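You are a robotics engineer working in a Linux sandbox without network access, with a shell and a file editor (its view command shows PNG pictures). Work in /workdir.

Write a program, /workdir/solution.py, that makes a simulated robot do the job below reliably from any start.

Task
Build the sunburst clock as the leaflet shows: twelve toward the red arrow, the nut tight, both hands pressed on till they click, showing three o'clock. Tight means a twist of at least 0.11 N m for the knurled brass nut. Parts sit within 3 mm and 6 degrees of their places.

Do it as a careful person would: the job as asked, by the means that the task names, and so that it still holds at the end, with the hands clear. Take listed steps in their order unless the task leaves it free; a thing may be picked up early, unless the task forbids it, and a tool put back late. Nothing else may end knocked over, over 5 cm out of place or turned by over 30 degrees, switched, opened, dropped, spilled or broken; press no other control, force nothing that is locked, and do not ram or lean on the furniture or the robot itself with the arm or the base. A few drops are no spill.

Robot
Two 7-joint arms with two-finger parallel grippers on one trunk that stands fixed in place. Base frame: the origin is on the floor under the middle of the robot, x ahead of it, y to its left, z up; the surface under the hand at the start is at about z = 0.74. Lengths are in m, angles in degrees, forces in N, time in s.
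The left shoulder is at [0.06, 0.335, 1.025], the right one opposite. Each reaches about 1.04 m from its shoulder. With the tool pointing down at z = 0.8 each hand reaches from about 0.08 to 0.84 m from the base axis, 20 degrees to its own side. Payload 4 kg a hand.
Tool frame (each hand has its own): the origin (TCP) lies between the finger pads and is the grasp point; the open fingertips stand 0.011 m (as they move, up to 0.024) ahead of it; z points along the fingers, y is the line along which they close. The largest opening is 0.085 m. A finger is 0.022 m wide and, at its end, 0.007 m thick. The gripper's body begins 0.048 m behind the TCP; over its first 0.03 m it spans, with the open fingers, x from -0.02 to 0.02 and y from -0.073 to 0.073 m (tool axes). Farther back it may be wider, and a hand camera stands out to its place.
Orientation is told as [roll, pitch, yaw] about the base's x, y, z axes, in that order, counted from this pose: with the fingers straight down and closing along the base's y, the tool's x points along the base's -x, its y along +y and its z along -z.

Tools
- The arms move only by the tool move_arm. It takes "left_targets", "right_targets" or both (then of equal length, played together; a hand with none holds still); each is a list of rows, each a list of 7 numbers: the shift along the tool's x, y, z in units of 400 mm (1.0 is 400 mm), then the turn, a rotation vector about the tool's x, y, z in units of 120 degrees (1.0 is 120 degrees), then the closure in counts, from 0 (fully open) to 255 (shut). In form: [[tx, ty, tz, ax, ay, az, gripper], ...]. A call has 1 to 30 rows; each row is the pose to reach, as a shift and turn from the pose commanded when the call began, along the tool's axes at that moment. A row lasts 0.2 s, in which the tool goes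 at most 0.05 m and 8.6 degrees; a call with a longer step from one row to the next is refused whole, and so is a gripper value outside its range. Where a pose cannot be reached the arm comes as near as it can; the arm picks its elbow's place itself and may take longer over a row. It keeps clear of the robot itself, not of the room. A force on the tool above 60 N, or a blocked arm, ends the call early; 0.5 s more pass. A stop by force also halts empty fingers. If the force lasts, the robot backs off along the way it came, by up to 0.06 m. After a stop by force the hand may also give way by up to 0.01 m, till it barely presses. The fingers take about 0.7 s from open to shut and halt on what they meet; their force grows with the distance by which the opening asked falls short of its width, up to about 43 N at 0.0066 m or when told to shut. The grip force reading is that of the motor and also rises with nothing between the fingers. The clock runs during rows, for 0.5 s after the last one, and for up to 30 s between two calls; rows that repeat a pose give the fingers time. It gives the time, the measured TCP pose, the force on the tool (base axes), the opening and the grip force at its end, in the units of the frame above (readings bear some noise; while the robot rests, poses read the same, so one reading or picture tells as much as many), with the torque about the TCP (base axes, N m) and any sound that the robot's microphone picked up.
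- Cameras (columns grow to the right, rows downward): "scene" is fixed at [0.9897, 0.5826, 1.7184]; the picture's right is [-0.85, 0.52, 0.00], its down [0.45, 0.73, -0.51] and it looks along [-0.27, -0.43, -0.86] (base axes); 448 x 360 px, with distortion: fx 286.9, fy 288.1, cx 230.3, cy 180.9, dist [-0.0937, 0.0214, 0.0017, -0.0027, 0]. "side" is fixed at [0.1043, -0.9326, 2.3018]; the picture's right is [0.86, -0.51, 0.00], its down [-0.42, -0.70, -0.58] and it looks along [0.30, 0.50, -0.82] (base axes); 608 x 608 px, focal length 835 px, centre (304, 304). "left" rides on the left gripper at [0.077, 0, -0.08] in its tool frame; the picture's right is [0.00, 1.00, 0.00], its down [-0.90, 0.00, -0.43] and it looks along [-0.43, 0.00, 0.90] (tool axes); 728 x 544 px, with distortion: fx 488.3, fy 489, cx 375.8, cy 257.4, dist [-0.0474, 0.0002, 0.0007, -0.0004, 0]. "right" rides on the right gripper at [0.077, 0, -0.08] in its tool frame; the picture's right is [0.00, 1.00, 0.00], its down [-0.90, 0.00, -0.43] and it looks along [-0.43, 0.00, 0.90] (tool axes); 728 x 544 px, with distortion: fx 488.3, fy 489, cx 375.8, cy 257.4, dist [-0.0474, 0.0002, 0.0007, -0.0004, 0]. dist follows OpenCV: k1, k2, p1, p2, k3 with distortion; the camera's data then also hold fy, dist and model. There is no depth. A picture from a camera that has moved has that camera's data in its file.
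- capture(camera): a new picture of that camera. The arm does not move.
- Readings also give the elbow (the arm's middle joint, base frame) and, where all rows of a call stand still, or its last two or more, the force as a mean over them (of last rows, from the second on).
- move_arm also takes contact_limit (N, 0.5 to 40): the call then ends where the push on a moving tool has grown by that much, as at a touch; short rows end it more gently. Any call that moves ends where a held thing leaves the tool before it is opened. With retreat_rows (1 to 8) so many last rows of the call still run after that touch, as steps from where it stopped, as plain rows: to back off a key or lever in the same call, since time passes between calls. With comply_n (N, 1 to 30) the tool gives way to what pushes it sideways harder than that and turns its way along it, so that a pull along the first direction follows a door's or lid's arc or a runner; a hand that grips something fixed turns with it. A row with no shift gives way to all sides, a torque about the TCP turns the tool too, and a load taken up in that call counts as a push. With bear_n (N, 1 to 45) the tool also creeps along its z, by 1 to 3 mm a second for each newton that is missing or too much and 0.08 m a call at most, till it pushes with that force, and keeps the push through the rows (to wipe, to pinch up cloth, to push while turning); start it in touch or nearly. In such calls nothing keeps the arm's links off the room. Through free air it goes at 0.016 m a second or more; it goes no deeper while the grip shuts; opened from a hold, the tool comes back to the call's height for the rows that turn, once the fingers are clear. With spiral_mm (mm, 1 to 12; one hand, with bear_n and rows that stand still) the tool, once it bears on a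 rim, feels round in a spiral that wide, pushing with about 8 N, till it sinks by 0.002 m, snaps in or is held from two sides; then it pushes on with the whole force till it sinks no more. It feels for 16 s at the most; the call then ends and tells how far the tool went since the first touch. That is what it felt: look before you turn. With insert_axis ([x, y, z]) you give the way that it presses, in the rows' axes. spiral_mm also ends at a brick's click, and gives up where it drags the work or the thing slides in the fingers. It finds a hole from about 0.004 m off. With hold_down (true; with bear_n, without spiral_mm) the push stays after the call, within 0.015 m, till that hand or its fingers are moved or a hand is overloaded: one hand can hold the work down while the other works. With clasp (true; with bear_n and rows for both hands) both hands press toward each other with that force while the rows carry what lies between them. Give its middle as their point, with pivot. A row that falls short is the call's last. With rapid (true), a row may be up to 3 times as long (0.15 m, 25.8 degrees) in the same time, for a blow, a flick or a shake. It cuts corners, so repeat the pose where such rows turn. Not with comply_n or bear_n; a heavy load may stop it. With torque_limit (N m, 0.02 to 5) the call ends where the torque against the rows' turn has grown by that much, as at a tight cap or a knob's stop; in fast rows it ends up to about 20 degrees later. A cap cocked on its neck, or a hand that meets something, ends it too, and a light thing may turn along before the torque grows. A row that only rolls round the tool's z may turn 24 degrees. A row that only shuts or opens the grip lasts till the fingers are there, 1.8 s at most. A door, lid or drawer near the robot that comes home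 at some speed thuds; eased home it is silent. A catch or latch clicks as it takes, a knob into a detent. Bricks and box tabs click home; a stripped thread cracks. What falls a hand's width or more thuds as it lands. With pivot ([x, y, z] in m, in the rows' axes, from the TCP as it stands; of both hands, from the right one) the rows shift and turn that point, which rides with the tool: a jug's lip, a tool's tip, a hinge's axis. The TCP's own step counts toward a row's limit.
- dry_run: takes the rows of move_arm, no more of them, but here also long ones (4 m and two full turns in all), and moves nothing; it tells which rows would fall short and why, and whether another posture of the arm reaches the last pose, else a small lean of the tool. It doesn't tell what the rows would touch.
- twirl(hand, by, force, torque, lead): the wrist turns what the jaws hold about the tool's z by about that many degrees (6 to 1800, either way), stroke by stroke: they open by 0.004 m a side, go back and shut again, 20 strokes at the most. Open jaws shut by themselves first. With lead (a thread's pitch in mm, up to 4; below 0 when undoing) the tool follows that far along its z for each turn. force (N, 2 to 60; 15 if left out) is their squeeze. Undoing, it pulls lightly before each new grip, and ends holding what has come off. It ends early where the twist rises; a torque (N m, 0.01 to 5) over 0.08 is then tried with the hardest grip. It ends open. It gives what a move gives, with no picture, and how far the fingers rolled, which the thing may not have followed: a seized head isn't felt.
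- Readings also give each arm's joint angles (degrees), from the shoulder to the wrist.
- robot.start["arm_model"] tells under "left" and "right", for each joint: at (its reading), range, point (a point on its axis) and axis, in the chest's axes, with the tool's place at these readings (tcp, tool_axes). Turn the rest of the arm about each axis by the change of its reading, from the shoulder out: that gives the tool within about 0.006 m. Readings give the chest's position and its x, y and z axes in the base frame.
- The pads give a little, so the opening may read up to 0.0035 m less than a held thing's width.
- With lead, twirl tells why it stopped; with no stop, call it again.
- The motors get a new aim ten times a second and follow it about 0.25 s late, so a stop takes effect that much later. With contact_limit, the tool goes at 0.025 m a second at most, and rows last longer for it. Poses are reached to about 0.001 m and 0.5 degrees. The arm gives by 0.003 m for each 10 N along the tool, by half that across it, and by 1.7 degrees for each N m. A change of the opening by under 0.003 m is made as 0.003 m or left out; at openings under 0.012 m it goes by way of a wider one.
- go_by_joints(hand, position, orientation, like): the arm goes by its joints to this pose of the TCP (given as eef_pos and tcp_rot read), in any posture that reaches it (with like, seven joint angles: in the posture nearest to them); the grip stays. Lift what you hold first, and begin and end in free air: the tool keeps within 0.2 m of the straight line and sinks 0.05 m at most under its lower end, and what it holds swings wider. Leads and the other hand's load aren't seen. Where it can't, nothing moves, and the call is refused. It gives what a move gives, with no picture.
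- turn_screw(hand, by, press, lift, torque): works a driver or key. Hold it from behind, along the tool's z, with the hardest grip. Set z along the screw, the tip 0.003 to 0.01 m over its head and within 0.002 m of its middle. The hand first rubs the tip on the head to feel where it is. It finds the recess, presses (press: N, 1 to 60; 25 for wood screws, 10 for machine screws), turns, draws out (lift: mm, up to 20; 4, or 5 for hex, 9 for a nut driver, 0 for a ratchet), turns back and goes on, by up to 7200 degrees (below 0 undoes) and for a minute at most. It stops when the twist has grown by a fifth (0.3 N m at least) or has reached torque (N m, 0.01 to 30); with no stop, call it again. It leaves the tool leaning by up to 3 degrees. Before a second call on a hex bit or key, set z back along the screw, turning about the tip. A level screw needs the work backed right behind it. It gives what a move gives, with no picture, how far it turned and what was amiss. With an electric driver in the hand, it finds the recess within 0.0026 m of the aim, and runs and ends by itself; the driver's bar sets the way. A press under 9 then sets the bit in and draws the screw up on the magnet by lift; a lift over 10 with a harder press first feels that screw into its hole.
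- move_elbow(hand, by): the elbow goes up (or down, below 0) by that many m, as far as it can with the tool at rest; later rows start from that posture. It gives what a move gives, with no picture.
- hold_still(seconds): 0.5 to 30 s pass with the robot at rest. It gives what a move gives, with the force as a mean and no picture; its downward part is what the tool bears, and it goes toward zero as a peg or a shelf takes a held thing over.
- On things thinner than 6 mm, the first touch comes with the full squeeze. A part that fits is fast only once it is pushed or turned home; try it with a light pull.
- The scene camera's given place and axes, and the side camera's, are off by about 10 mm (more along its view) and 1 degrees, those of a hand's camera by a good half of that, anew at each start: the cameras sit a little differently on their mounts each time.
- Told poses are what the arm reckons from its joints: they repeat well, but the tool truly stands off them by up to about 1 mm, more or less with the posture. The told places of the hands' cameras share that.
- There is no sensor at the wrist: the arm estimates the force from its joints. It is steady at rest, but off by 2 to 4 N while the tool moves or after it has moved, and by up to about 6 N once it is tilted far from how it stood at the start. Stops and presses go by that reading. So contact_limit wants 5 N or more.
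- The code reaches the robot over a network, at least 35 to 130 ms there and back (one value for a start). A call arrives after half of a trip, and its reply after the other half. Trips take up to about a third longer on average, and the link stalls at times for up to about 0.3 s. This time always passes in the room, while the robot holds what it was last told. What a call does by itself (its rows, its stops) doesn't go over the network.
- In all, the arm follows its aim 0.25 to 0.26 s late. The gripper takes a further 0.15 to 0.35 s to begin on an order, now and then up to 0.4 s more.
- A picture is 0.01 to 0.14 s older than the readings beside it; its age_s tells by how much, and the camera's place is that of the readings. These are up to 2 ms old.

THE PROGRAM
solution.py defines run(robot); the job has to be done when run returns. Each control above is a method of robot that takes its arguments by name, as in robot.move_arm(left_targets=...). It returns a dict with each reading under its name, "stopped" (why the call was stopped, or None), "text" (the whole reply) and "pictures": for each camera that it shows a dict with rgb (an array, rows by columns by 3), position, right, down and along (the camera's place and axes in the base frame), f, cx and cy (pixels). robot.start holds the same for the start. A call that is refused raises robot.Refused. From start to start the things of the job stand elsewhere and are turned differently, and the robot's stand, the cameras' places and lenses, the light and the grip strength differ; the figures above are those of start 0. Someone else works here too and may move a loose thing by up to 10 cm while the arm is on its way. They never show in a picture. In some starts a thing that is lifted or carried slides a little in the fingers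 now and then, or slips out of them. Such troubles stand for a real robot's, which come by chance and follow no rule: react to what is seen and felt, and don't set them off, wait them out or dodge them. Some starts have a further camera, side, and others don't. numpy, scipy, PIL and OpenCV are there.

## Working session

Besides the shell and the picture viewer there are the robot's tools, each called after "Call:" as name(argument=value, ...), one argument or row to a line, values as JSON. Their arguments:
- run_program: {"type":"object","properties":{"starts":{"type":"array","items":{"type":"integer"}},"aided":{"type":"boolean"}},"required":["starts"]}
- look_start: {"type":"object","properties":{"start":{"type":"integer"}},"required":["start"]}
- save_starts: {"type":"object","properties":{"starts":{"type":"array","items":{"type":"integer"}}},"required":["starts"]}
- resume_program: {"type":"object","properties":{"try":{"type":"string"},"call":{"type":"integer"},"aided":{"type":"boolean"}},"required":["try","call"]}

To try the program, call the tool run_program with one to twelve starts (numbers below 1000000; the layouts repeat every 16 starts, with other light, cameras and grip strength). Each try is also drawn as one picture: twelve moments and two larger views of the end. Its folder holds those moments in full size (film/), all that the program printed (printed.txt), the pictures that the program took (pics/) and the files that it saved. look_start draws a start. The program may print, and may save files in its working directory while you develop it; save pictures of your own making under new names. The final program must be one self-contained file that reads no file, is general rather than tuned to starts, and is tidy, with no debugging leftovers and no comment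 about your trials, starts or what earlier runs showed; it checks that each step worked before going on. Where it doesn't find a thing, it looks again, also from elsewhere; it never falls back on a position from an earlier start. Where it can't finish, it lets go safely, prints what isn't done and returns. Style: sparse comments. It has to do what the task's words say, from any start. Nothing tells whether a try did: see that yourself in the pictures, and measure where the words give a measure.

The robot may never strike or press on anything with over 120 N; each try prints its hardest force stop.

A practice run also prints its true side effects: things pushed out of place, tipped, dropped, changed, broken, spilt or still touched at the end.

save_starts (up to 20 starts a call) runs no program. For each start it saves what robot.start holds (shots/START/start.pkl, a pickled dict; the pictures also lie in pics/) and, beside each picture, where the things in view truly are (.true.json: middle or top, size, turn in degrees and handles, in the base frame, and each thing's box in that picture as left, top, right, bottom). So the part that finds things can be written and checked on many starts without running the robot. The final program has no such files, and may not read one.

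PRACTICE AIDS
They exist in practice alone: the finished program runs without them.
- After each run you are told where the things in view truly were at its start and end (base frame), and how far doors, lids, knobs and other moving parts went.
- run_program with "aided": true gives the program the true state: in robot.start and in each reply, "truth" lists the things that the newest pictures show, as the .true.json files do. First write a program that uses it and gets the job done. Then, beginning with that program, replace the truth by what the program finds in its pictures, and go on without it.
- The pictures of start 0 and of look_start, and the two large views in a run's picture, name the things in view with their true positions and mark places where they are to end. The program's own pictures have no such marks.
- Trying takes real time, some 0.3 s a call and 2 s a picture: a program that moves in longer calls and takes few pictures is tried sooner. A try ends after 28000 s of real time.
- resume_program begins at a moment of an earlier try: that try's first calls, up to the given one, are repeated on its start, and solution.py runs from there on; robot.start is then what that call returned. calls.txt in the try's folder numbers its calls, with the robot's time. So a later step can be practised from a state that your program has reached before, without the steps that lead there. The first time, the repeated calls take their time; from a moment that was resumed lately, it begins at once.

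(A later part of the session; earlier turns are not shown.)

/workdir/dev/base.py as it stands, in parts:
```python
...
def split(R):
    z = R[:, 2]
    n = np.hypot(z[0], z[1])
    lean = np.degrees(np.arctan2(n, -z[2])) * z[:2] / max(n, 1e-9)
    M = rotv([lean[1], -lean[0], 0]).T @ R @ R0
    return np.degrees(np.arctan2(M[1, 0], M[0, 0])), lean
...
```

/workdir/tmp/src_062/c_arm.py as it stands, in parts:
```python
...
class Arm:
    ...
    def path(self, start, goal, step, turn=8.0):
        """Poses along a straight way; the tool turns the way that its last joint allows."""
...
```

Call:
run_program(
  starts=[334,335,336,337,338,339,340],
)

```text
start 334: the program ran to its end; ended at 869 s after 476 calls; force stops 0; side effects: none; picture: runs/065_start334/film.png
truly, at the start (base frame, m): long gold ray middle [0.565, 0.329, 0.758], turned -88.0 degrees; long gold ray middle [0.567, 0.277, 0.758], turned -88.0 degrees; long gold ray middle [0.568, 0.225, 0.758], turned -88.0 degrees; long gold ray middle [0.57, 0.173, 0.758], turned -88.0 degrees; short brown ray middle [0.586, -0.261, 0.758], turned -94.0 degrees; short brown ray middle [0.582, -0.313, 0.758], turned -94.0 degrees; short brown ray middle [0.579, -0.365, 0.758], turned -94.0 degrees; short brown ray middle [0.576, -0.417, 0.758], turned -94.0 degrees; clock dial middle [0.787, 0.145, 0.747], turned -120.0 degrees; plaited bezel middle [0.771, -0.273, 0.746], turned 16.0 degrees; knurled brass nut middle [0.642, 0.106, 0.744], turned 166.0 degrees; short red hand middle [0.753, -0.513, 0.744], turned -177.0 degrees; long black hand middle [0.505, -0.338, 0.744], turned -176.0 degrees; ray rest middle [0.565, 0.251, 0.749], turned -88.0 degrees; ray rest middle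 [0.578, -0.339, 0.749], turned -94.0 degrees; clock hub middle [0.695, -0.05, 0.778], turned -90.0 degrees
truly, at the end (base frame, m): long gold ray middle [0.697, 0.05, 0.764], turned 0.0 degrees; long gold ray middle [0.696, -0.148, 0.766], turned -179.0 degrees; long gold ray middle [0.597, -0.051, 0.765], turned 92.0 degrees; long gold ray middle [0.795, -0.048, 0.766], turned -87.0 degrees; short brown ray middle [0.638, 0.009, 0.767], turned 43.0 degrees; short brown ray middle [0.755, -0.108, 0.765], turned -134.0 degrees; short brown ray middle [0.638, -0.109, 0.765], turned 138.0 degrees; short brown ray middle [0.755, 0.009, 0.766], turned -45.0 degrees; clock dial middle [0.696, -0.049, 0.784], turned -91.0 degrees; plaited bezel middle [0.697, -0.049, 0.784], turned 80.0 degrees; knurled brass nut middle [0.696, -0.05, 0.795], turned 50.0 degrees; short red hand middle [0.696, -0.063, 0.805], turned -88.0 degrees; long black hand middle [0.717, -0.051, 0.813], turned -92.0 degrees; ray rest middle [0.577, -0.339, 0.749], turned -94.0 degrees; ray rest middle [0.564, 0.251, 0.749], turned -88.0 degrees
Trying again: a part slid in the fingers (dial)
The clock is built.

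start 335: the program ran to its end; ended at 972 s after 540 calls; force stops 0; side effects: none; picture: runs/065_start335/film.png
truly, at the start (base frame, m): long gold ray middle [0.556, 0.405, 0.758], turned -80.0 degrees; long gold ray middle [0.565, 0.353, 0.758], turned -80.0 degrees; long gold ray middle [0.574, 0.302, 0.758], turned -80.0 degrees; long gold ray middle [0.583, 0.251, 0.758], turned -80.0 degrees; short brown ray middle [0.534, -0.173, 0.758], turned -91.0 degrees; short brown ray middle [0.533, -0.225, 0.758], turned -91.0 degrees; short brown ray middle [0.533, -0.277, 0.758], turned -91.0 degrees; short brown ray middle [0.532, -0.329, 0.758], turned -91.0 degrees; clock dial middle [0.762, 0.244, 0.747], turned 10.0 degrees; plaited bezel middle [0.783, -0.178, 0.746], turned 60.0 degrees; knurled brass nut middle [0.591, -0.024, 0.744], turned 91.0 degrees; short red hand middle [0.567, -0.099, 0.744], turned 122.0 degrees; long black hand middle [0.636, -0.35, 0.744], turned -10.0 degrees; ray rest middle [0.53, -0.251, 0.749], turned -91.0 degrees; clock hub middle [0.695, 0.0, 0.778], turned -90.0 degrees; ray rest middle [0.567, 0.327, 0.749], turned -80.0 degrees
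truly, at the end (base frame, m): long gold ray middle [0.695, 0.098, 0.764], turned 0.0 degrees; long gold ray middle [0.695, -0.1, 0.766], turned 179.0 degrees; long gold ray middle [0.596, -0.001, 0.765], turned 90.0 degrees; long gold ray middle [0.794, -0.002, 0.766], turned -91.0 degrees; short brown ray middle [0.754, 0.058, 0.766], turned -42.0 degrees; short brown ray middle [0.636, -0.059, 0.765], turned 130.0 degrees; short brown ray middle [0.636, 0.057, 0.767], turned 47.0 degrees; short brown ray middle [0.755, -0.06, 0.765], turned -136.0 degrees; clock dial middle [0.696, -0.001, 0.784], turned -91.0 degrees; plaited bezel middle [0.695, -0.002, 0.784], turned 64.0 degrees; knurled brass nut middle [0.696, -0.001, 0.795], turned -143.0 degrees; short red hand middle [0.696, -0.014, 0.805], turned -90.0 degrees; long black hand middle [0.717, 0.0, 0.813], turned -88.0 degrees; ray rest middle [0.566, 0.327, 0.749], turned -80.0 degrees; ray rest middle [0.529, -0.25, 0.749], turned -91.0 degrees
Trying again: a part slid in the fingers (short red hand)
The clock is built.

start 336: the program ran to its end; ended at 815 s after 453 calls; force stops 0; side effects: none; picture: runs/065_start336/film.png
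truly, at the start (base frame, m): long gold ray middle [0.709, 0.273, 0.758], turned -84.0 degrees; long gold ray middle [0.715, 0.222, 0.758], turned -84.0 degrees; long gold ray middle [0.72, 0.17, 0.758], turned -84.0 degrees; long gold ray middle [0.725, 0.118, 0.758], turned -84.0 degrees; short brown ray middle [0.598, -0.279, 0.758], turned -74.0 degrees; short brown ray middle [0.612, -0.329, 0.758], turned -74.0 degrees; short brown ray middle [0.626, -0.379, 0.758], turned -74.0 degrees; short brown ray middle [0.64, -0.429, 0.758], turned -74.0 degrees; clock dial middle [0.871, 0.425, 0.747], turned -131.0 degrees; plaited bezel middle [0.796, -0.217, 0.746], turned -55.0 degrees; knurled brass nut middle [0.507, 0.168, 0.744], turned 114.0 degrees; short red hand middle [0.518, -0.319, 0.744], turned -92.0 degrees; long black hand middle [0.575, -0.032, 0.744], turned 21.0 degrees; ray rest middle [0.617, -0.355, 0.749], turned -74.0 degrees; clock hub middle [0.695, 0.0, 0.778], turned -90.0 degrees; ray rest middle [0.715, 0.196, 0.749], turned -84.0 degrees
truly, at the end (base frame, m): long gold ray middle [0.696, 0.099, 0.764], turned -2.0 degrees; long gold ray middle [0.696, -0.099, 0.766], turned 180.0 degrees; long gold ray middle [0.597, -0.002, 0.765], turned 93.0 degrees; long gold ray middle [0.795, -0.001, 0.766], turned -90.0 degrees; short brown ray middle [0.755, 0.059, 0.766], turned -45.0 degrees; short brown ray middle [0.638, -0.059, 0.765], turned 138.0 degrees; short brown ray middle [0.754, -0.06, 0.765], turned -137.0 degrees; short brown ray middle [0.637, 0.058, 0.767], turned 46.0 degrees; clock dial middle [0.696, -0.001, 0.784], turned -90.0 degrees; plaited bezel middle [0.695, -0.001, 0.784], turned -92.0 degrees; knurled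 brass nut middle [0.696, 0.0, 0.795], turned 97.0 degrees; short red hand middle [0.696, -0.014, 0.805], turned -89.0 degrees; long black hand middle [0.717, -0.001, 0.813], turned -92.0 degrees; ray rest middle [0.616, -0.355, 0.749], turned -74.0 degrees
The clock is built.

start 337: the program ran to its end; ended at 826 s after 457 calls; force stops 0; side effects: none; picture: runs/065_start337/film.png
truly, at the start (base frame, m): long gold ray middle [0.621, 0.472, 0.758], turned -104.0 degrees; long gold ray middle [0.608, 0.421, 0.758], turned -104.0 degrees; long gold ray middle [0.596, 0.371, 0.758], turned -104.0 degrees; long gold ray middle [0.584, 0.32, 0.758], turned -104.0 degrees; short brown ray middle [0.578, -0.143, 0.758], turned -96.0 degrees; short brown ray middle [0.573, -0.194, 0.758], turned -96.0 degrees; short brown ray middle [0.568, -0.246, 0.758], turned -96.0 degrees; short brown ray middle [0.563, -0.298, 0.758], turned -96.0 degrees; clock dial middle [0.763, 0.253, 0.747], turned 110.0 degrees; plaited bezel middle [0.785, -0.202, 0.746], turned 49.0 degrees; knurled brass nut middle [0.581, 0.164, 0.744], turned 158.0 degrees; short red hand middle [0.663, -0.404, 0.744], turned -152.0 degrees; long black hand middle [0.531, -0.415, 0.744], turned -106.0 degrees; clock hub middle [0.695, 0.05, 0.778], turned -90.0 degrees; ray rest middle [0.568, -0.22, 0.749], turned -96.0 degrees; ray rest middle [0.6, 0.396, 0.749], turned -104.0 degrees
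truly, at the end (base frame, m): long gold ray middle [0.695, 0.149, 0.764], turned 0.0 degrees; long gold ray middle [0.697, -0.049, 0.766], turned -179.0 degrees; long gold ray middle [0.597, 0.05, 0.765], turned 89.0 degrees; long gold ray middle [0.795, 0.05, 0.766], turned -89.0 degrees; short brown ray middle [0.755, -0.009, 0.765], turned -134.0 degrees; short brown ray middle [0.754, 0.109, 0.766], turned -42.0 degrees; short brown ray middle [0.638, 0.109, 0.767], turned 43.0 degrees; short brown ray middle [0.638, -0.009, 0.765], turned 136.0 degrees; clock dial middle [0.696, 0.05, 0.784], turned -90.0 degrees; plaited bezel middle [0.696, 0.049, 0.784], turned 99.0 degrees; knurled brass nut middle [0.696, 0.049, 0.795], turned -104.0 degrees; short red hand middle [0.696, 0.036, 0.805], turned -90.0 degrees; long black hand middle [0.717, 0.049, 0.813], turned -91.0 degrees; ray rest middle [0.599, 0.396, 0.749], turned -103.0 degrees; ray rest middle [0.567, -0.221, 0.749], turned -95.0 degrees
The clock is built.

start 338: the program ran to its end; ended at 823 s after 455 calls; force stops 0; side effects: none; picture: runs/065_start338/film.png
truly, at the start (base frame, m): long gold ray middle [0.565, 0.403, 0.758], turned -57.0 degrees; long gold ray middle [0.594, 0.36, 0.758], turned -57.0 degrees; long gold ray middle [0.622, 0.316, 0.758], turned -57.0 degrees; long gold ray middle [0.65, 0.273, 0.758], turned -57.0 degrees; short brown ray middle [0.566, -0.215, 0.758], turned -95.0 degrees; short brown ray middle [0.561, -0.267, 0.758], turned -95.0 degrees; short brown ray middle [0.556, -0.318, 0.758], turned -95.0 degrees; short brown ray middle [0.552, -0.37, 0.758], turned -95.0 degrees; clock dial middle [0.822, 0.373, 0.747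], turned -78.0 degrees; plaited bezel middle [0.716, -0.146, 0.746], turned 20.0 degrees; knurled brass nut middle [0.64, 0.491, 0.744], turned -169.0 degrees; short red hand middle [0.878, -0.013, 0.744], turned -45.0 degrees; long black hand middle [0.76, -0.282, 0.744], turned 106.0 degrees; ray rest middle [0.556, -0.292, 0.749], turned -95.0 degrees; clock hub middle [0.695, 0.05, 0.778], turned -90.0 degrees; ray rest middle [0.606, 0.337, 0.749], turned -57.0 degrees
truly, at the end (base frame, m): long gold ray middle [0.696, -0.049, 0.766], turned 179.0 degrees; long gold ray middle [0.695, 0.149, 0.764], turned 1.0 degrees; long gold ray middle [0.597, 0.05, 0.765], turned 90.0 degrees; long gold ray middle [0.794, 0.05, 0.766], turned -90.0 degrees; short brown ray middle [0.638, -0.009, 0.765], turned 136.0 degrees; short brown ray middle [0.754, 0.11, 0.766], turned -44.0 degrees; short brown ray middle [0.638, 0.109, 0.767], turned 44.0 degrees; short brown ray middle [0.755, -0.009, 0.765], turned -138.0 degrees; clock dial middle [0.696, 0.05, 0.784], turned -90.0 degrees; plaited bezel middle [0.698, 0.05, 0.784], turned 50.0 degrees; knurled brass nut middle [0.696, 0.05, 0.795], turned -106.0 degrees; short red hand middle [0.696, 0.037, 0.805], turned -88.0 degrees; long black hand middle [0.717, 0.05, 0.813], turned -89.0 degrees; ray rest middle [0.606, 0.336, 0.749], turned -57.0 degrees; ray rest middle [0.556, -0.293, 0.749], turned -95.0 degrees
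The clock is built.

start 339: the program ran to its end; ended at 874 s after 494 calls; force stops 0; side effects: none; picture: runs/065_start339/film.png
truly, at the start (base frame, m): long gold ray middle [0.558, 0.358, 0.758], turned -92.0 degrees; long gold ray middle [0.557, 0.306, 0.758], turned -92.0 degrees; long gold ray middle [0.555, 0.254, 0.758], turned -92.0 degrees; long gold ray middle [0.554, 0.203, 0.758], turned -92.0 degrees; short brown ray middle [0.545, -0.177, 0.758], turned -83.0 degrees; short brown ray middle [0.551, -0.228, 0.758], turned -83.0 degrees; short brown ray middle [0.558, -0.28, 0.758], turned -83.0 degrees; short brown ray middle [0.565, -0.332, 0.758], turned -83.0 degrees; clock dial middle [0.784, 0.206, 0.747], turned -74.0 degrees; plaited bezel middle [0.707, -0.281, 0.746], turned -178.0 degrees; knurled brass nut middle [0.669, 0.306, 0.744], turned -82.0 degrees; short red hand middle [0.867, -0.345, 0.744], turned -64.0 degrees; long black hand middle [0.719, -0.155, 0.744], turned -36.0 degrees; ray rest middle [0.554, 0.281, 0.749], turned -92.0 degrees; clock hub middle [0.695, 0.0, 0.778], turned -90.0 degrees; ray rest middle [0.552, -0.255, 0.749], turned -83.0 degrees
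truly, at the end (base frame, m): long gold ray middle [0.693, -0.099, 0.766], turned 176.0 degrees; long gold ray middle [0.696, 0.098, 0.764], turned -1.0 degrees; long gold ray middle [0.596, 0.001, 0.765], turned 88.0 degrees; long gold ray middle [0.794, -0.003, 0.766], turned -93.0 degrees; short brown ray middle [0.754, 0.057, 0.766], turned -46.0 degrees; short brown ray middle [0.635, -0.059, 0.765], turned 133.0 degrees; short brown ray middle [0.753, -0.06, 0.765], turned -140.0 degrees; short brown ray middle [0.636, 0.059, 0.767], turned 43.0 degrees; clock dial middle [0.695, 0.0, 0.784], turned -91.0 degrees; plaited bezel middle [0.695, -0.002, 0.784], turned -134.0 degrees; knurled brass nut middle [0.695, -0.001, 0.795], turned -178.0 degrees; short red hand middle [0.695, -0.014, 0.805], turned -91.0 degrees; long black hand middle [0.716, -0.001, 0.813], turned -92.0 degrees; ray rest middle [0.552, 0.28, 0.749], turned -92.0 degrees; ray rest middle [0.552, -0.255, 0.749], turned -83.0 degrees
The clock is built.

start 340: the program ran to its end; ended at 724 s after 411 calls; force stops 0; side effects: none; picture: runs/065_start340/film.png
truly, at the start (base frame, m): long gold ray middle [0.601, 0.449, 0.758], turned -83.0 degrees; long gold ray middle [0.607, 0.397, 0.758], turned -83.0 degrees; long gold ray middle [0.613, 0.345, 0.758], turned -83.0 degrees; long gold ray middle [0.619, 0.294, 0.758], turned -83.0 degrees; short brown ray middle [0.639, -0.096, 0.758], turned -90.0 degrees; short brown ray middle [0.64, -0.148, 0.758], turned -90.0 degrees; short brown ray middle [0.64, -0.2, 0.758], turned -90.0 degrees; short brown ray middle [0.641, -0.252, 0.758], turned -90.0 degrees; clock dial middle [0.77, 0.407, 0.747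], turned -146.0 degrees; plaited bezel middle [0.795, -0.12, 0.746], turned 36.0 degrees; knurled brass nut middle [0.501, 0.431, 0.744], turned 129.0 degrees; short red hand middle [0.576, 0.097, 0.744], turned -15.0 degrees; long black hand middle [0.767, -0.309, 0.744], turned -1.0 degrees; ray rest middle [0.638, -0.174, 0.749], turned -90.0 degrees; ray rest middle [0.607, 0.371, 0.749], turned -83.0 degrees; clock hub middle [0.695, 0.15, 0.778], turned -90.0 degrees
truly, at the end (base frame, m): long gold ray middle [0.695, 0.25, 0.764], turned 0.0 degrees; long gold ray middle [0.697, 0.052, 0.766], turned -178.0 degrees; long gold ray middle [0.597, 0.152, 0.765], turned 88.0 degrees; long gold ray middle [0.795, 0.151, 0.766], turned -89.0 degrees; short brown ray middle [0.755, 0.092, 0.765], turned -136.0 degrees; short brown ray middle [0.755, 0.21, 0.766], turned -46.0 degrees; short brown ray middle [0.637, 0.092, 0.765], turned 134.0 degrees; short brown ray middle [0.638, 0.21, 0.767], turned 45.0 degrees; clock dial middle [0.696, 0.151, 0.784], turned -90.0 degrees; plaited bezel middle [0.696, 0.151, 0.784], turned 78.0 degrees; knurled brass nut middle [0.696, 0.15, 0.795], turned 176.0 degrees; short red hand middle [0.696, 0.137, 0.805], turned -90.0 degrees; long black hand middle [0.717, 0.151, 0.813], turned -90.0 degrees; ray rest middle [0.607, 0.37, 0.749], turned -83.0 degrees
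The clock is built.
```

```bash
cd /workdir; sed -n 300,330p runs/065_start340/calls.txt | cut -c1-220; grep -c -i snap runs/06[45]*/calls.txt
```

```text
300 480.5 s move_arm
301 482.4 s move_arm
302 483.4 s move_arm
303 487.0 s move_arm
304 487.1 s capture
305 488.2 s move_arm
306 489.2 s move_arm
307 490.2 s move_arm
308 492.3 s move_arm
309 493.5 s move_arm
310 494.5 s move_arm
311 495.3 s move_arm
312 498.7 s move_arm
313 500.3 s move_arm
314 500.3 s capture
315 505.6 s move_arm
316 507.1 s move_arm
317 508.3 s move_arm
318 509.6 s move_arm
319 510.6 s move_arm
320 512.0 s move_arm
321 522.1 s move_arm
322 532.4 s move_arm
323 542.8 s move_arm
324 553.7 s move_arm
325 564.6 s move_arm
326 575.1 s move_arm
327 585.6 s move_arm
328 596.1 s move_arm
329 607.0 s move_arm
330 608.2 s move_arm
runs/064_start327/calls.txt:0
runs/064_start328/calls.txt:0
runs/064_start329/calls.txt:0
runs/064_start330/calls.txt:0
runs/064_start331/calls.txt:0
runs/064_start332/calls.txt:0
runs/064_start333/calls.txt:0
runs/065_start334/calls.txt:0
runs/065_start335/calls.txt:0
runs/065_start336/calls.txt:0
runs/065_start337/calls.txt:0
runs/065_start338/calls.txt:0
runs/065_start339/calls.txt:0
runs/065_start340/calls.txt:0
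```

```bash
cd /workdir; cat > tmp/last.py <<'E'
import sys,glob,os,cv2,numpy as np
ims=[]
for d in sys.argv[1:]:
    p=sorted(glob.glob(d+'/pics/*.png'),key=lambda p:int(os.path.basename(p).split('_')[0]))[-1]
    im=cv2.imread(p)[10:530,110:630].copy(); im=cv2.resize(im,(380,380),interpolation=cv2.INTER_AREA)
    cv2.putText(im,d.split('start')[1],(6,24),0,0.8,(0,0,255),2); ims.append(im)
while len(ims)%5: ims.append(np.zeros_like(ims[0]))
cv2.imwrite('/workdir/tmp/last.png',np.vstack([np.hstack(ims[i:i+5]) for i in range(0,len(ims),5)]))
E
python3 tmp/last.py runs/064_* runs/065_*
```

```text
(no output)
```

View /workdir/tmp/last.png

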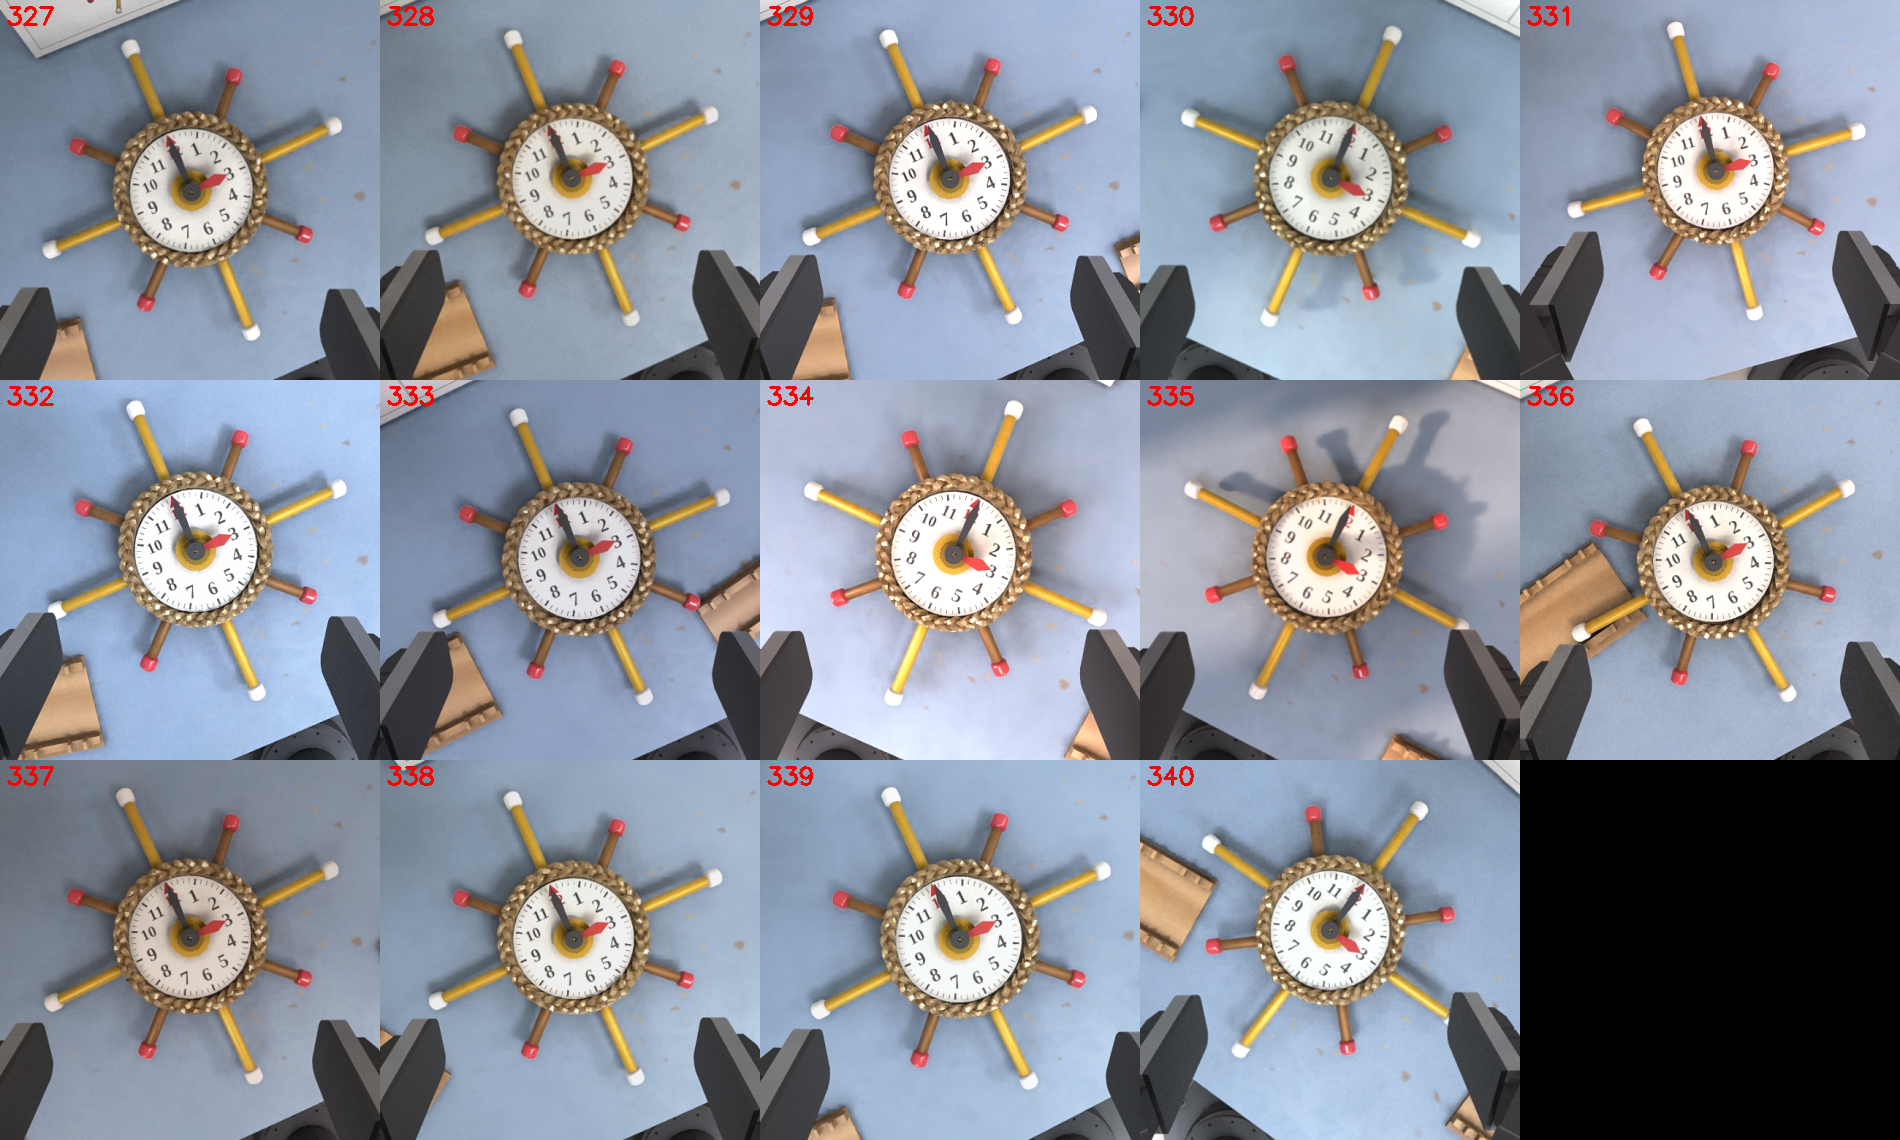

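Call:
run_program(
  starts=[341,342,50005,50007,50011,50012,50016],
)

```text
start 341: the program ran to its end; ended at 1038 s after 543 calls; force stops 0; side effects: none; picture: runs/066_start341/film.png
truly, at the start (base frame, m): long gold ray middle [0.642, 0.389, 0.758], turned -75.0 degrees; long gold ray middle [0.656, 0.339, 0.758], turned -75.0 degrees; long gold ray middle [0.67, 0.289, 0.758], turned -75.0 degrees; long gold ray middle [0.684, 0.239, 0.758], turned -75.0 degrees; short brown ray middle [0.595, -0.183, 0.758], turned -90.0 degrees; short brown ray middle [0.595, -0.235, 0.758], turned -90.0 degrees; short brown ray middle [0.595, -0.287, 0.758], turned -90.0 degrees; short brown ray middle [0.595, -0.339, 0.758], turned -90.0 degrees; clock dial middle [0.879, 0.293, 0.747], turned 153.0 degrees; plaited bezel middle [0.745, -0.258, 0.746], turned 105.0 degrees; knurled brass nut middle [0.61, 0.069, 0.744], turned -97.0 degrees; short red hand middle [0.594, 0.0, 0.744], turned 62.0 degrees; long black hand middle [0.631, -0.064, 0.744], turned -69.0 degrees; ray rest middle [0.66, 0.313, 0.749], turned -75.0 degrees; ray rest middle [0.592, -0.261, 0.749], turned -90.0 degrees; clock hub middle [0.745, 0.05, 0.778], turned -90.0 degrees
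truly, at the end (base frame, m): long gold ray middle [0.745, 0.149, 0.764], turned 2.0 degrees; long gold ray middle [0.647, 0.049, 0.765], turned 90.0 degrees; long gold ray middle [0.745, -0.049, 0.766], turned 177.0 degrees; long gold ray middle [0.845, 0.049, 0.766], turned -91.0 degrees; short brown ray middle [0.805, 0.108, 0.766], turned -44.0 degrees; short brown ray middle [0.805, -0.01, 0.765], turned -139.0 degrees; short brown ray middle [0.687, 0.108, 0.767], turned 47.0 degrees; short brown ray middle [0.687, -0.009, 0.765], turned 135.0 degrees; clock dial middle [0.746, 0.049, 0.784], turned -90.0 degrees; plaited bezel middle [0.746, 0.05, 0.784], turned -137.0 degrees; knurled brass nut middle [0.746, 0.05, 0.795], turned 12.0 degrees; short red hand middle [0.746, 0.036, 0.805], turned -90.0 degrees; long black hand middle [0.767, 0.05, 0.813], turned -90.0 degrees; ray rest middle [0.591, -0.264, 0.749], turned -91.0 degrees; ray rest middle [0.66, 0.312, 0.749], turned -75.0 degrees
Trying again: the grip missed (nut)
The clock is built.

start 342: the program ran to its end; ended at 768 s after 430 calls; force stops 0; side effects: none; picture: runs/066_start342/film.png
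truly, at the start (base frame, m): long gold ray middle [0.673, 0.285, 0.758], turned -92.0 degrees; long gold ray middle [0.671, 0.233, 0.758], turned -92.0 degrees; long gold ray middle [0.669, 0.181, 0.758], turned -92.0 degrees; long gold ray middle [0.666, 0.129, 0.758], turned -92.0 degrees; short brown ray middle [0.581, -0.283, 0.758], turned -89.0 degrees; short brown ray middle [0.582, -0.335, 0.758], turned -89.0 degrees; short brown ray middle [0.583, -0.387, 0.758], turned -89.0 degrees; short brown ray middle [0.583, -0.439, 0.758], turned -89.0 degrees; clock dial middle [0.827, 0.138, 0.747], turned 123.0 degrees; plaited bezel middle [0.796, -0.231, 0.746], turned -173.0 degrees; knurled brass nut middle [0.597, 0.349, 0.744], turned -53.0 degrees; short red hand middle [0.567, -0.186, 0.744], turned 157.0 degrees; long black hand middle [0.671, -0.442, 0.744], turned -156.0 degrees; ray rest middle [0.58, -0.361, 0.749], turned -89.0 degrees; ray rest middle [0.667, 0.207, 0.749], turned -92.0 degrees; clock hub middle [0.695, -0.05, 0.778], turned -90.0 degrees
truly, at the end (base frame, m): long gold ray middle [0.597, -0.05, 0.765], turned 90.0 degrees; long gold ray middle [0.696, 0.05, 0.764], turned 1.0 degrees; long gold ray middle [0.697, -0.148, 0.766], turned -178.0 degrees; long gold ray middle [0.794, -0.05, 0.766], turned -91.0 degrees; short brown ray middle [0.754, 0.01, 0.766], turned -44.0 degrees; short brown ray middle [0.637, -0.108, 0.765], turned 135.0 degrees; short brown ray middle [0.637, 0.01, 0.767], turned 43.0 degrees; short brown ray middle [0.755, -0.108, 0.765], turned -138.0 degrees; clock dial middle [0.696, -0.05, 0.784], turned -91.0 degrees; plaited bezel middle [0.697, -0.049, 0.784], turned -161.0 degrees; knurled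 brass nut middle [0.695, -0.05, 0.795], turned -139.0 degrees; short red hand middle [0.695, -0.063, 0.805], turned -91.0 degrees; long black hand middle [0.717, -0.05, 0.813], turned -90.0 degrees; ray rest middle [0.579, -0.362, 0.749], turned -89.0 degrees
The clock is built.

start 50005: the program ran to its end; ended at 1255 s after 641 calls; force stops 0; side effects: none; picture: runs/066_start50005/film.png
truly, at the start (base frame, m): long gold ray middle [0.642, 0.389, 0.758], turned -75.0 degrees; long gold ray middle [0.656, 0.339, 0.758], turned -75.0 degrees; long gold ray middle [0.67, 0.289, 0.758], turned -75.0 degrees; long gold ray middle [0.684, 0.239, 0.758], turned -75.0 degrees; short brown ray middle [0.595, -0.183, 0.758], turned -90.0 degrees; short brown ray middle [0.595, -0.235, 0.758], turned -90.0 degrees; short brown ray middle [0.595, -0.287, 0.758], turned -90.0 degrees; short brown ray middle [0.595, -0.339, 0.758], turned -90.0 degrees; clock dial middle [0.879, 0.293, 0.747], turned 153.0 degrees; plaited bezel middle [0.745, -0.258, 0.746], turned 105.0 degrees; knurled brass nut middle [0.61, 0.069, 0.744], turned -97.0 degrees; short red hand middle [0.594, 0.0, 0.744], turned 62.0 degrees; long black hand middle [0.631, -0.064, 0.744], turned -69.0 degrees; ray rest middle [0.592, -0.261, 0.749], turned -90.0 degrees; ray rest middle [0.66, 0.313, 0.749], turned -75.0 degrees; clock hub middle [0.745, 0.05, 0.778], turned -90.0 degrees
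truly, at the end (base frame, m): long gold ray middle [0.747, 0.149, 0.764], turned -1.0 degrees; long gold ray middle [0.646, 0.048, 0.765], turned 90.0 degrees; long gold ray middle [0.747, -0.05, 0.766], turned 180.0 degrees; long gold ray middle [0.845, 0.05, 0.766], turned -88.0 degrees; short brown ray middle [0.804, 0.108, 0.766], turned -43.0 degrees; short brown ray middle [0.687, -0.009, 0.765], turned 133.0 degrees; short brown ray middle [0.805, -0.009, 0.765], turned -136.0 degrees; short brown ray middle [0.688, 0.108, 0.767], turned 43.0 degrees; clock dial middle [0.746, 0.05, 0.784], turned -91.0 degrees; plaited bezel middle [0.745, 0.05, 0.784], turned 151.0 degrees; knurled brass nut middle [0.746, 0.049, 0.795], turned 147.0 degrees; short red hand middle [0.746, 0.036, 0.805], turned -90.0 degrees; long black hand middle [0.767, 0.05, 0.813], turned -86.0 degrees; ray rest middle [0.592, -0.262, 0.749], turned -90.0 degrees; ray rest middle [0.66, 0.313, 0.749], turned -75.0 degrees
Trying again: a part slipped from the fingers (bezel)
The clock is built.

start 50007: the program ran to its end; ended at 3815 s after 1731 calls; force stops 0; side effects: none; picture: runs/066_start50007/film.png
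truly, at the start (base frame, m): long gold ray middle [0.607, 0.392, 0.758], turned -99.0 degrees; long gold ray middle [0.598, 0.341, 0.758], turned -99.0 degrees; long gold ray middle [0.59, 0.289, 0.758], turned -99.0 degrees; long gold ray middle [0.582, 0.238, 0.758], turned -99.0 degrees; short brown ray middle [0.594, -0.172, 0.758], turned -92.0 degrees; short brown ray middle [0.592, -0.224, 0.758], turned -92.0 degrees; short brown ray middle [0.59, -0.276, 0.758], turned -92.0 degrees; short brown ray middle [0.588, -0.328, 0.758], turned -92.0 degrees; clock dial middle [0.815, 0.267, 0.747], turned 46.0 degrees; plaited bezel middle [0.76, -0.41, 0.746], turned -132.0 degrees; knurled brass nut middle [0.748, 0.478, 0.744], turned 168.0 degrees; short red hand middle [0.662, -0.173, 0.744], turned -99.0 degrees; long black hand middle [0.781, -0.094, 0.744], turned 63.0 degrees; ray rest middle [0.592, 0.315, 0.749], turned -99.0 degrees; ray rest middle [0.589, -0.25, 0.749], turned -92.0 degrees; clock hub middle [0.695, 0.05, 0.778], turned -90.0 degrees
truly, at the end (base frame, m): long gold ray middle [0.734, 0.391, 0.747], turned -7.0 degrees; long gold ray middle [0.65, 0.504, 0.747], turned -98.0 degrees; long gold ray middle [0.595, 0.049, 0.765], turned 91.0 degrees; long gold ray middle [0.794, 0.051, 0.766], turned -88.0 degrees; short brown ray middle [0.594, -0.172, 0.758], turned -92.0 degrees; short brown ray middle [0.592, -0.224, 0.758], turned -92.0 degrees; short brown ray middle [0.59, -0.276, 0.758], turned -92.0 degrees; short brown ray middle [0.588, -0.328, 0.758], turned -92.0 degrees; clock dial middle [0.815, 0.267, 0.747], turned 46.0 degrees; plaited bezel middle [0.76, -0.41, 0.746], turned -132.0 degrees; knurled brass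 nut middle [0.748, 0.478, 0.744], turned 168.0 degrees; short red hand middle [0.662, -0.173, 0.744], turned -99.0 degrees; long black hand middle [0.781, -0.094, 0.744], turned 63.0 degrees; ray rest middle [0.59, 0.315, 0.749], turned -99.0 degrees; ray rest middle [0.589, -0.25, 0.749], turned -92.0 degrees
Trying again: a ray missed its hole
Trying again: a ray missed its hole
Trying again: the grip missed (long gold rays)
Trying again: a ray missed its hole
Trying again: a ray missed its hole
Trying again: a ray missed its hole
Trying again: a ray missed its hole
Trying again: a ray missed its hole
Trying again: a ray missed its hole
Trying again: a ray missed its hole
Trying again: a ray missed its hole
Trying again: a ray missed its hole
Trying again: a ray missed its hole
Trying again: a ray missed its hole
Stopped: there is no headway
Not done: long gold rays: not in place; short brown rays: not in place; dial: not in place; bezel: not in place; nut: not in place; short red hand: not in place; long black hand: not in place

start 50011: the program ran to its end; ended at 760 s after 413 calls; force stops 0; side effects: none; picture: runs/066_start50011/film.png
truly, at the start (base frame, m): long gold ray middle [0.623, 0.567, 0.758], turned -74.0 degrees; long gold ray middle [0.638, 0.517, 0.758], turned -74.0 degrees; long gold ray middle [0.652, 0.467, 0.758], turned -74.0 degrees; long gold ray middle [0.667, 0.417, 0.758], turned -74.0 degrees; short brown ray middle [0.614, -0.081, 0.758], turned -98.0 degrees; short brown ray middle [0.607, -0.133, 0.758], turned -98.0 degrees; short brown ray middle [0.6, -0.184, 0.758], turned -98.0 degrees; short brown ray middle [0.593, -0.236, 0.758], turned -98.0 degrees; clock dial middle [0.873, 0.335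, 0.747], turned -147.0 degrees; plaited bezel middle [0.874, -0.142, 0.746], turned 70.0 degrees; knurled brass nut middle [0.583, 0.265, 0.744], turned -58.0 degrees; short red hand middle [0.686, 0.011, 0.744], turned -106.0 degrees; long black hand middle [0.758, -0.319, 0.744], turned -126.0 degrees; ray rest middle [0.601, -0.158, 0.749], turned -98.0 degrees; clock hub middle [0.745, 0.15, 0.778], turned -90.0 degrees; ray rest middle [0.643, 0.491, 0.749], turned -74.0 degrees
truly, at the end (base frame, m): long gold ray middle [0.747, 0.249, 0.764], turned -2.0 degrees; long gold ray middle [0.747, 0.051, 0.766], turned -179.0 degrees; long gold ray middle [0.647, 0.15, 0.765], turned 92.0 degrees; long gold ray middle [0.844, 0.15, 0.766], turned -89.0 degrees; short brown ray middle [0.805, 0.091, 0.765], turned -135.0 degrees; short brown ray middle [0.804, 0.209, 0.766], turned -43.0 degrees; short brown ray middle [0.688, 0.21, 0.767], turned 43.0 degrees; short brown ray middle [0.687, 0.091, 0.765], turned 136.0 degrees; clock dial middle [0.746, 0.15, 0.784], turned -89.0 degrees; plaited bezel middle [0.746, 0.149, 0.784], turned 97.0 degrees; knurled brass nut middle [0.746, 0.15, 0.795], turned -103.0 degrees; short red hand middle [0.746, 0.137, 0.805], turned -90.0 degrees; long black hand middle [0.767, 0.15, 0.813], turned -91.0 degrees; ray rest middle [0.642, 0.491, 0.749], turned -73.0 degrees
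The clock is built.

start 50012: the program ran to its end; ended at 785 s after 447 calls; force stops 0; side effects: none; picture: runs/066_start50012/film.png
truly, at the start (base frame, m): long gold ray middle [0.632, 0.383, 0.758], turned -101.0 degrees; long gold ray middle [0.622, 0.332, 0.758], turned -101.0 degrees; long gold ray middle [0.613, 0.281, 0.758], turned -101.0 degrees; long gold ray middle [0.603, 0.23, 0.758], turned -101.0 degrees; short brown ray middle [0.551, -0.222, 0.758], turned -87.0 degrees; short brown ray middle [0.554, -0.274, 0.758], turned -87.0 degrees; short brown ray middle [0.557, -0.326, 0.758], turned -87.0 degrees; short brown ray middle [0.56, -0.378, 0.758], turned -87.0 degrees; clock dial middle [0.837, 0.348, 0.747], turned 176.0 degrees; plaited bezel middle [0.749, -0.224, 0.746], turned -72.0 degrees; knurled brass nut middle [0.861, 0.456, 0.744], turned -154.0 degrees; short red hand middle [0.569, -0.016, 0.744], turned -132.0 degrees; long black hand middle [0.705, -0.056, 0.744], turned -111.0 degrees; ray rest middle [0.615, 0.307, 0.749], turned -101.0 degrees; clock hub middle [0.695, 0.05, 0.778], turned -90.0 degrees; ray rest middle [0.553, -0.3, 0.749], turned -87.0 degrees
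truly, at the end (base frame, m): long gold ray middle [0.694, 0.148, 0.764], turned 1.0 degrees; long gold ray middle [0.698, -0.049, 0.766], turned -178.0 degrees; long gold ray middle [0.597, 0.048, 0.765], turned 91.0 degrees; long gold ray middle [0.794, 0.05, 0.766], turned -90.0 degrees; short brown ray middle [0.755, -0.009, 0.765], turned -136.0 degrees; short brown ray middle [0.755, 0.109, 0.766], turned -47.0 degrees; short brown ray middle [0.638, -0.01, 0.765], turned 138.0 degrees; short brown ray middle [0.637, 0.108, 0.767], turned 43.0 degrees; clock dial middle [0.696, 0.05, 0.784], turned -89.0 degrees; plaited bezel middle [0.697, 0.05, 0.784], turned -73.0 degrees; knurled brass nut middle [0.696, 0.05, 0.795], turned 175.0 degrees; short red hand middle [0.696, 0.036, 0.805], turned -89.0 degrees; long black hand middle [0.717, 0.05, 0.813], turned -90.0 degrees; ray rest middle [0.553, -0.3, 0.749], turned -87.0 degrees; ray rest middle [0.614, 0.307, 0.749], turned -100.0 degrees
The clock is built.

start 50016: the program ran to its end; ended at 825 s after 453 calls; force stops 0; side effects: none; picture: runs/066_start50016/film.png
truly, at the start (base frame, m): long gold ray middle [0.709, 0.273, 0.758], turned -84.0 degrees; long gold ray middle [0.715, 0.222, 0.758], turned -84.0 degrees; long gold ray middle [0.72, 0.17, 0.758], turned -84.0 degrees; long gold ray middle [0.725, 0.118, 0.758], turned -84.0 degrees; short brown ray middle [0.598, -0.279, 0.758], turned -74.0 degrees; short brown ray middle [0.612, -0.329, 0.758], turned -74.0 degrees; short brown ray middle [0.626, -0.379, 0.758], turned -74.0 degrees; short brown ray middle [0.64, -0.429, 0.758], turned -74.0 degrees; clock dial middle [0.871, 0.425, 0.747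], turned -131.0 degrees; plaited bezel middle [0.796, -0.217, 0.746], turned -55.0 degrees; knurled brass nut middle [0.507, 0.168, 0.744], turned 114.0 degrees; short red hand middle [0.518, -0.319, 0.744], turned -92.0 degrees; long black hand middle [0.575, -0.032, 0.744], turned 21.0 degrees; ray rest middle [0.617, -0.355, 0.749], turned -74.0 degrees; clock hub middle [0.695, 0.0, 0.778], turned -90.0 degrees; ray rest middle [0.715, 0.196, 0.749], turned -84.0 degrees
truly, at the end (base frame, m): long gold ray middle [0.696, 0.1, 0.764], turned -2.0 degrees; long gold ray middle [0.695, -0.099, 0.766], turned 179.0 degrees; long gold ray middle [0.597, -0.001, 0.765], turned 90.0 degrees; long gold ray middle [0.795, -0.001, 0.766], turned -91.0 degrees; short brown ray middle [0.755, 0.059, 0.766], turned -47.0 degrees; short brown ray middle [0.637, -0.059, 0.765], turned 137.0 degrees; short brown ray middle [0.637, 0.059, 0.767], turned 47.0 degrees; short brown ray middle [0.755, -0.058, 0.765], turned -132.0 degrees; clock dial middle [0.696, 0.0, 0.784], turned -90.0 degrees; plaited bezel middle [0.695, 0.0, 0.784], turned -41.0 degrees; knurled brass nut middle [0.696, 0.0, 0.795], turned 105.0 degrees; short red hand middle [0.696, -0.013, 0.805], turned -90.0 degrees; long black hand middle [0.717, 0.0, 0.813], turned -90.0 degrees; ray rest middle [0.616, -0.354, 0.749], turned -74.0 degrees
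Trying again: the grip missed (long black hand)
The clock is built.
```

```bash
cd /workdir; cat dev/pics.py; ls runs/066_start50007/pics | wc -l; grep capture runs/066_start50007/calls.txt | head -50 | awk '{printf "%s:%s ", $1, $2}'; python3 dev/pics.py runs/066_start50007 0 330 6 0.42
```

```text
import sys,glob,os,cv2,numpy as np
# python3 dev/pics.py RUNDIR t0 t1 [cols scale] : montage of the program's pictures taken between two times
d=sys.argv[1]; t0,t1=map(float,sys.argv[2:4]); cols=int(sys.argv[4]) if len(sys.argv)>4 else 3; sc=float(sys.argv[5]) if len(sys.argv)>5 else 0.5
caps=[l.split() for l in open(d+'/calls.txt') if 'capture' in l]
P=sorted(p for p in glob.glob(d+'/pics/*.png') if not os.path.basename(p).startswith('000'))
P.sort(key=lambda p:int(os.path.basename(p).split('_')[0]))
ims=[]
for c,p in zip(caps,P):
    if t0<=float(c[1])<=t1:
        im=cv2.resize(cv2.imread(p),None,fx=sc,fy=sc,interpolation=cv2.INTER_AREA)
        cv2.putText(im,'%s %ss %s'%(c[0],c[1],os.path.basename(p)[:-4]),(4,16),0,0.5,(0,255,0),2); ims.append(im)
while len(ims)%cols: ims.append(ims[0]*0)
cv2.imwrite('/workdir/tmp/pics.png',np.vstack([np.hstack(ims[k:k+cols]) for k in range(0,len(ims),cols)])); print(len(caps),len(P),len(ims))
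1066
5:12.9 7:15.6 10:22.2 12:24.9 14:29.7 17:35.3 20:39.1 23:43.1 26:47.1 29:51.0 33:61.5 35:66.4 37:69.5 40:73.5 43:77.5 45:80.6 47:94.5 58:111.5 60:113.6 64:121.5 73:134.0 83:147.6 87:154.1 97:168.6 107:184.7 111:190.6 120:203.7 140:234.7 142:237.9 144:240.6 147:246.5 149:249.2 152:264.1 154:266.8 158:273.3 168:287.5 189:320.0 191:323.2 193:325.9 196:333.3 198:335.9 201:352.7 203:356.6 205:360.4 207:364.7 209:367.0 211:369.3 214:375.0 216:378.1 218:380.3 529 529 42
```

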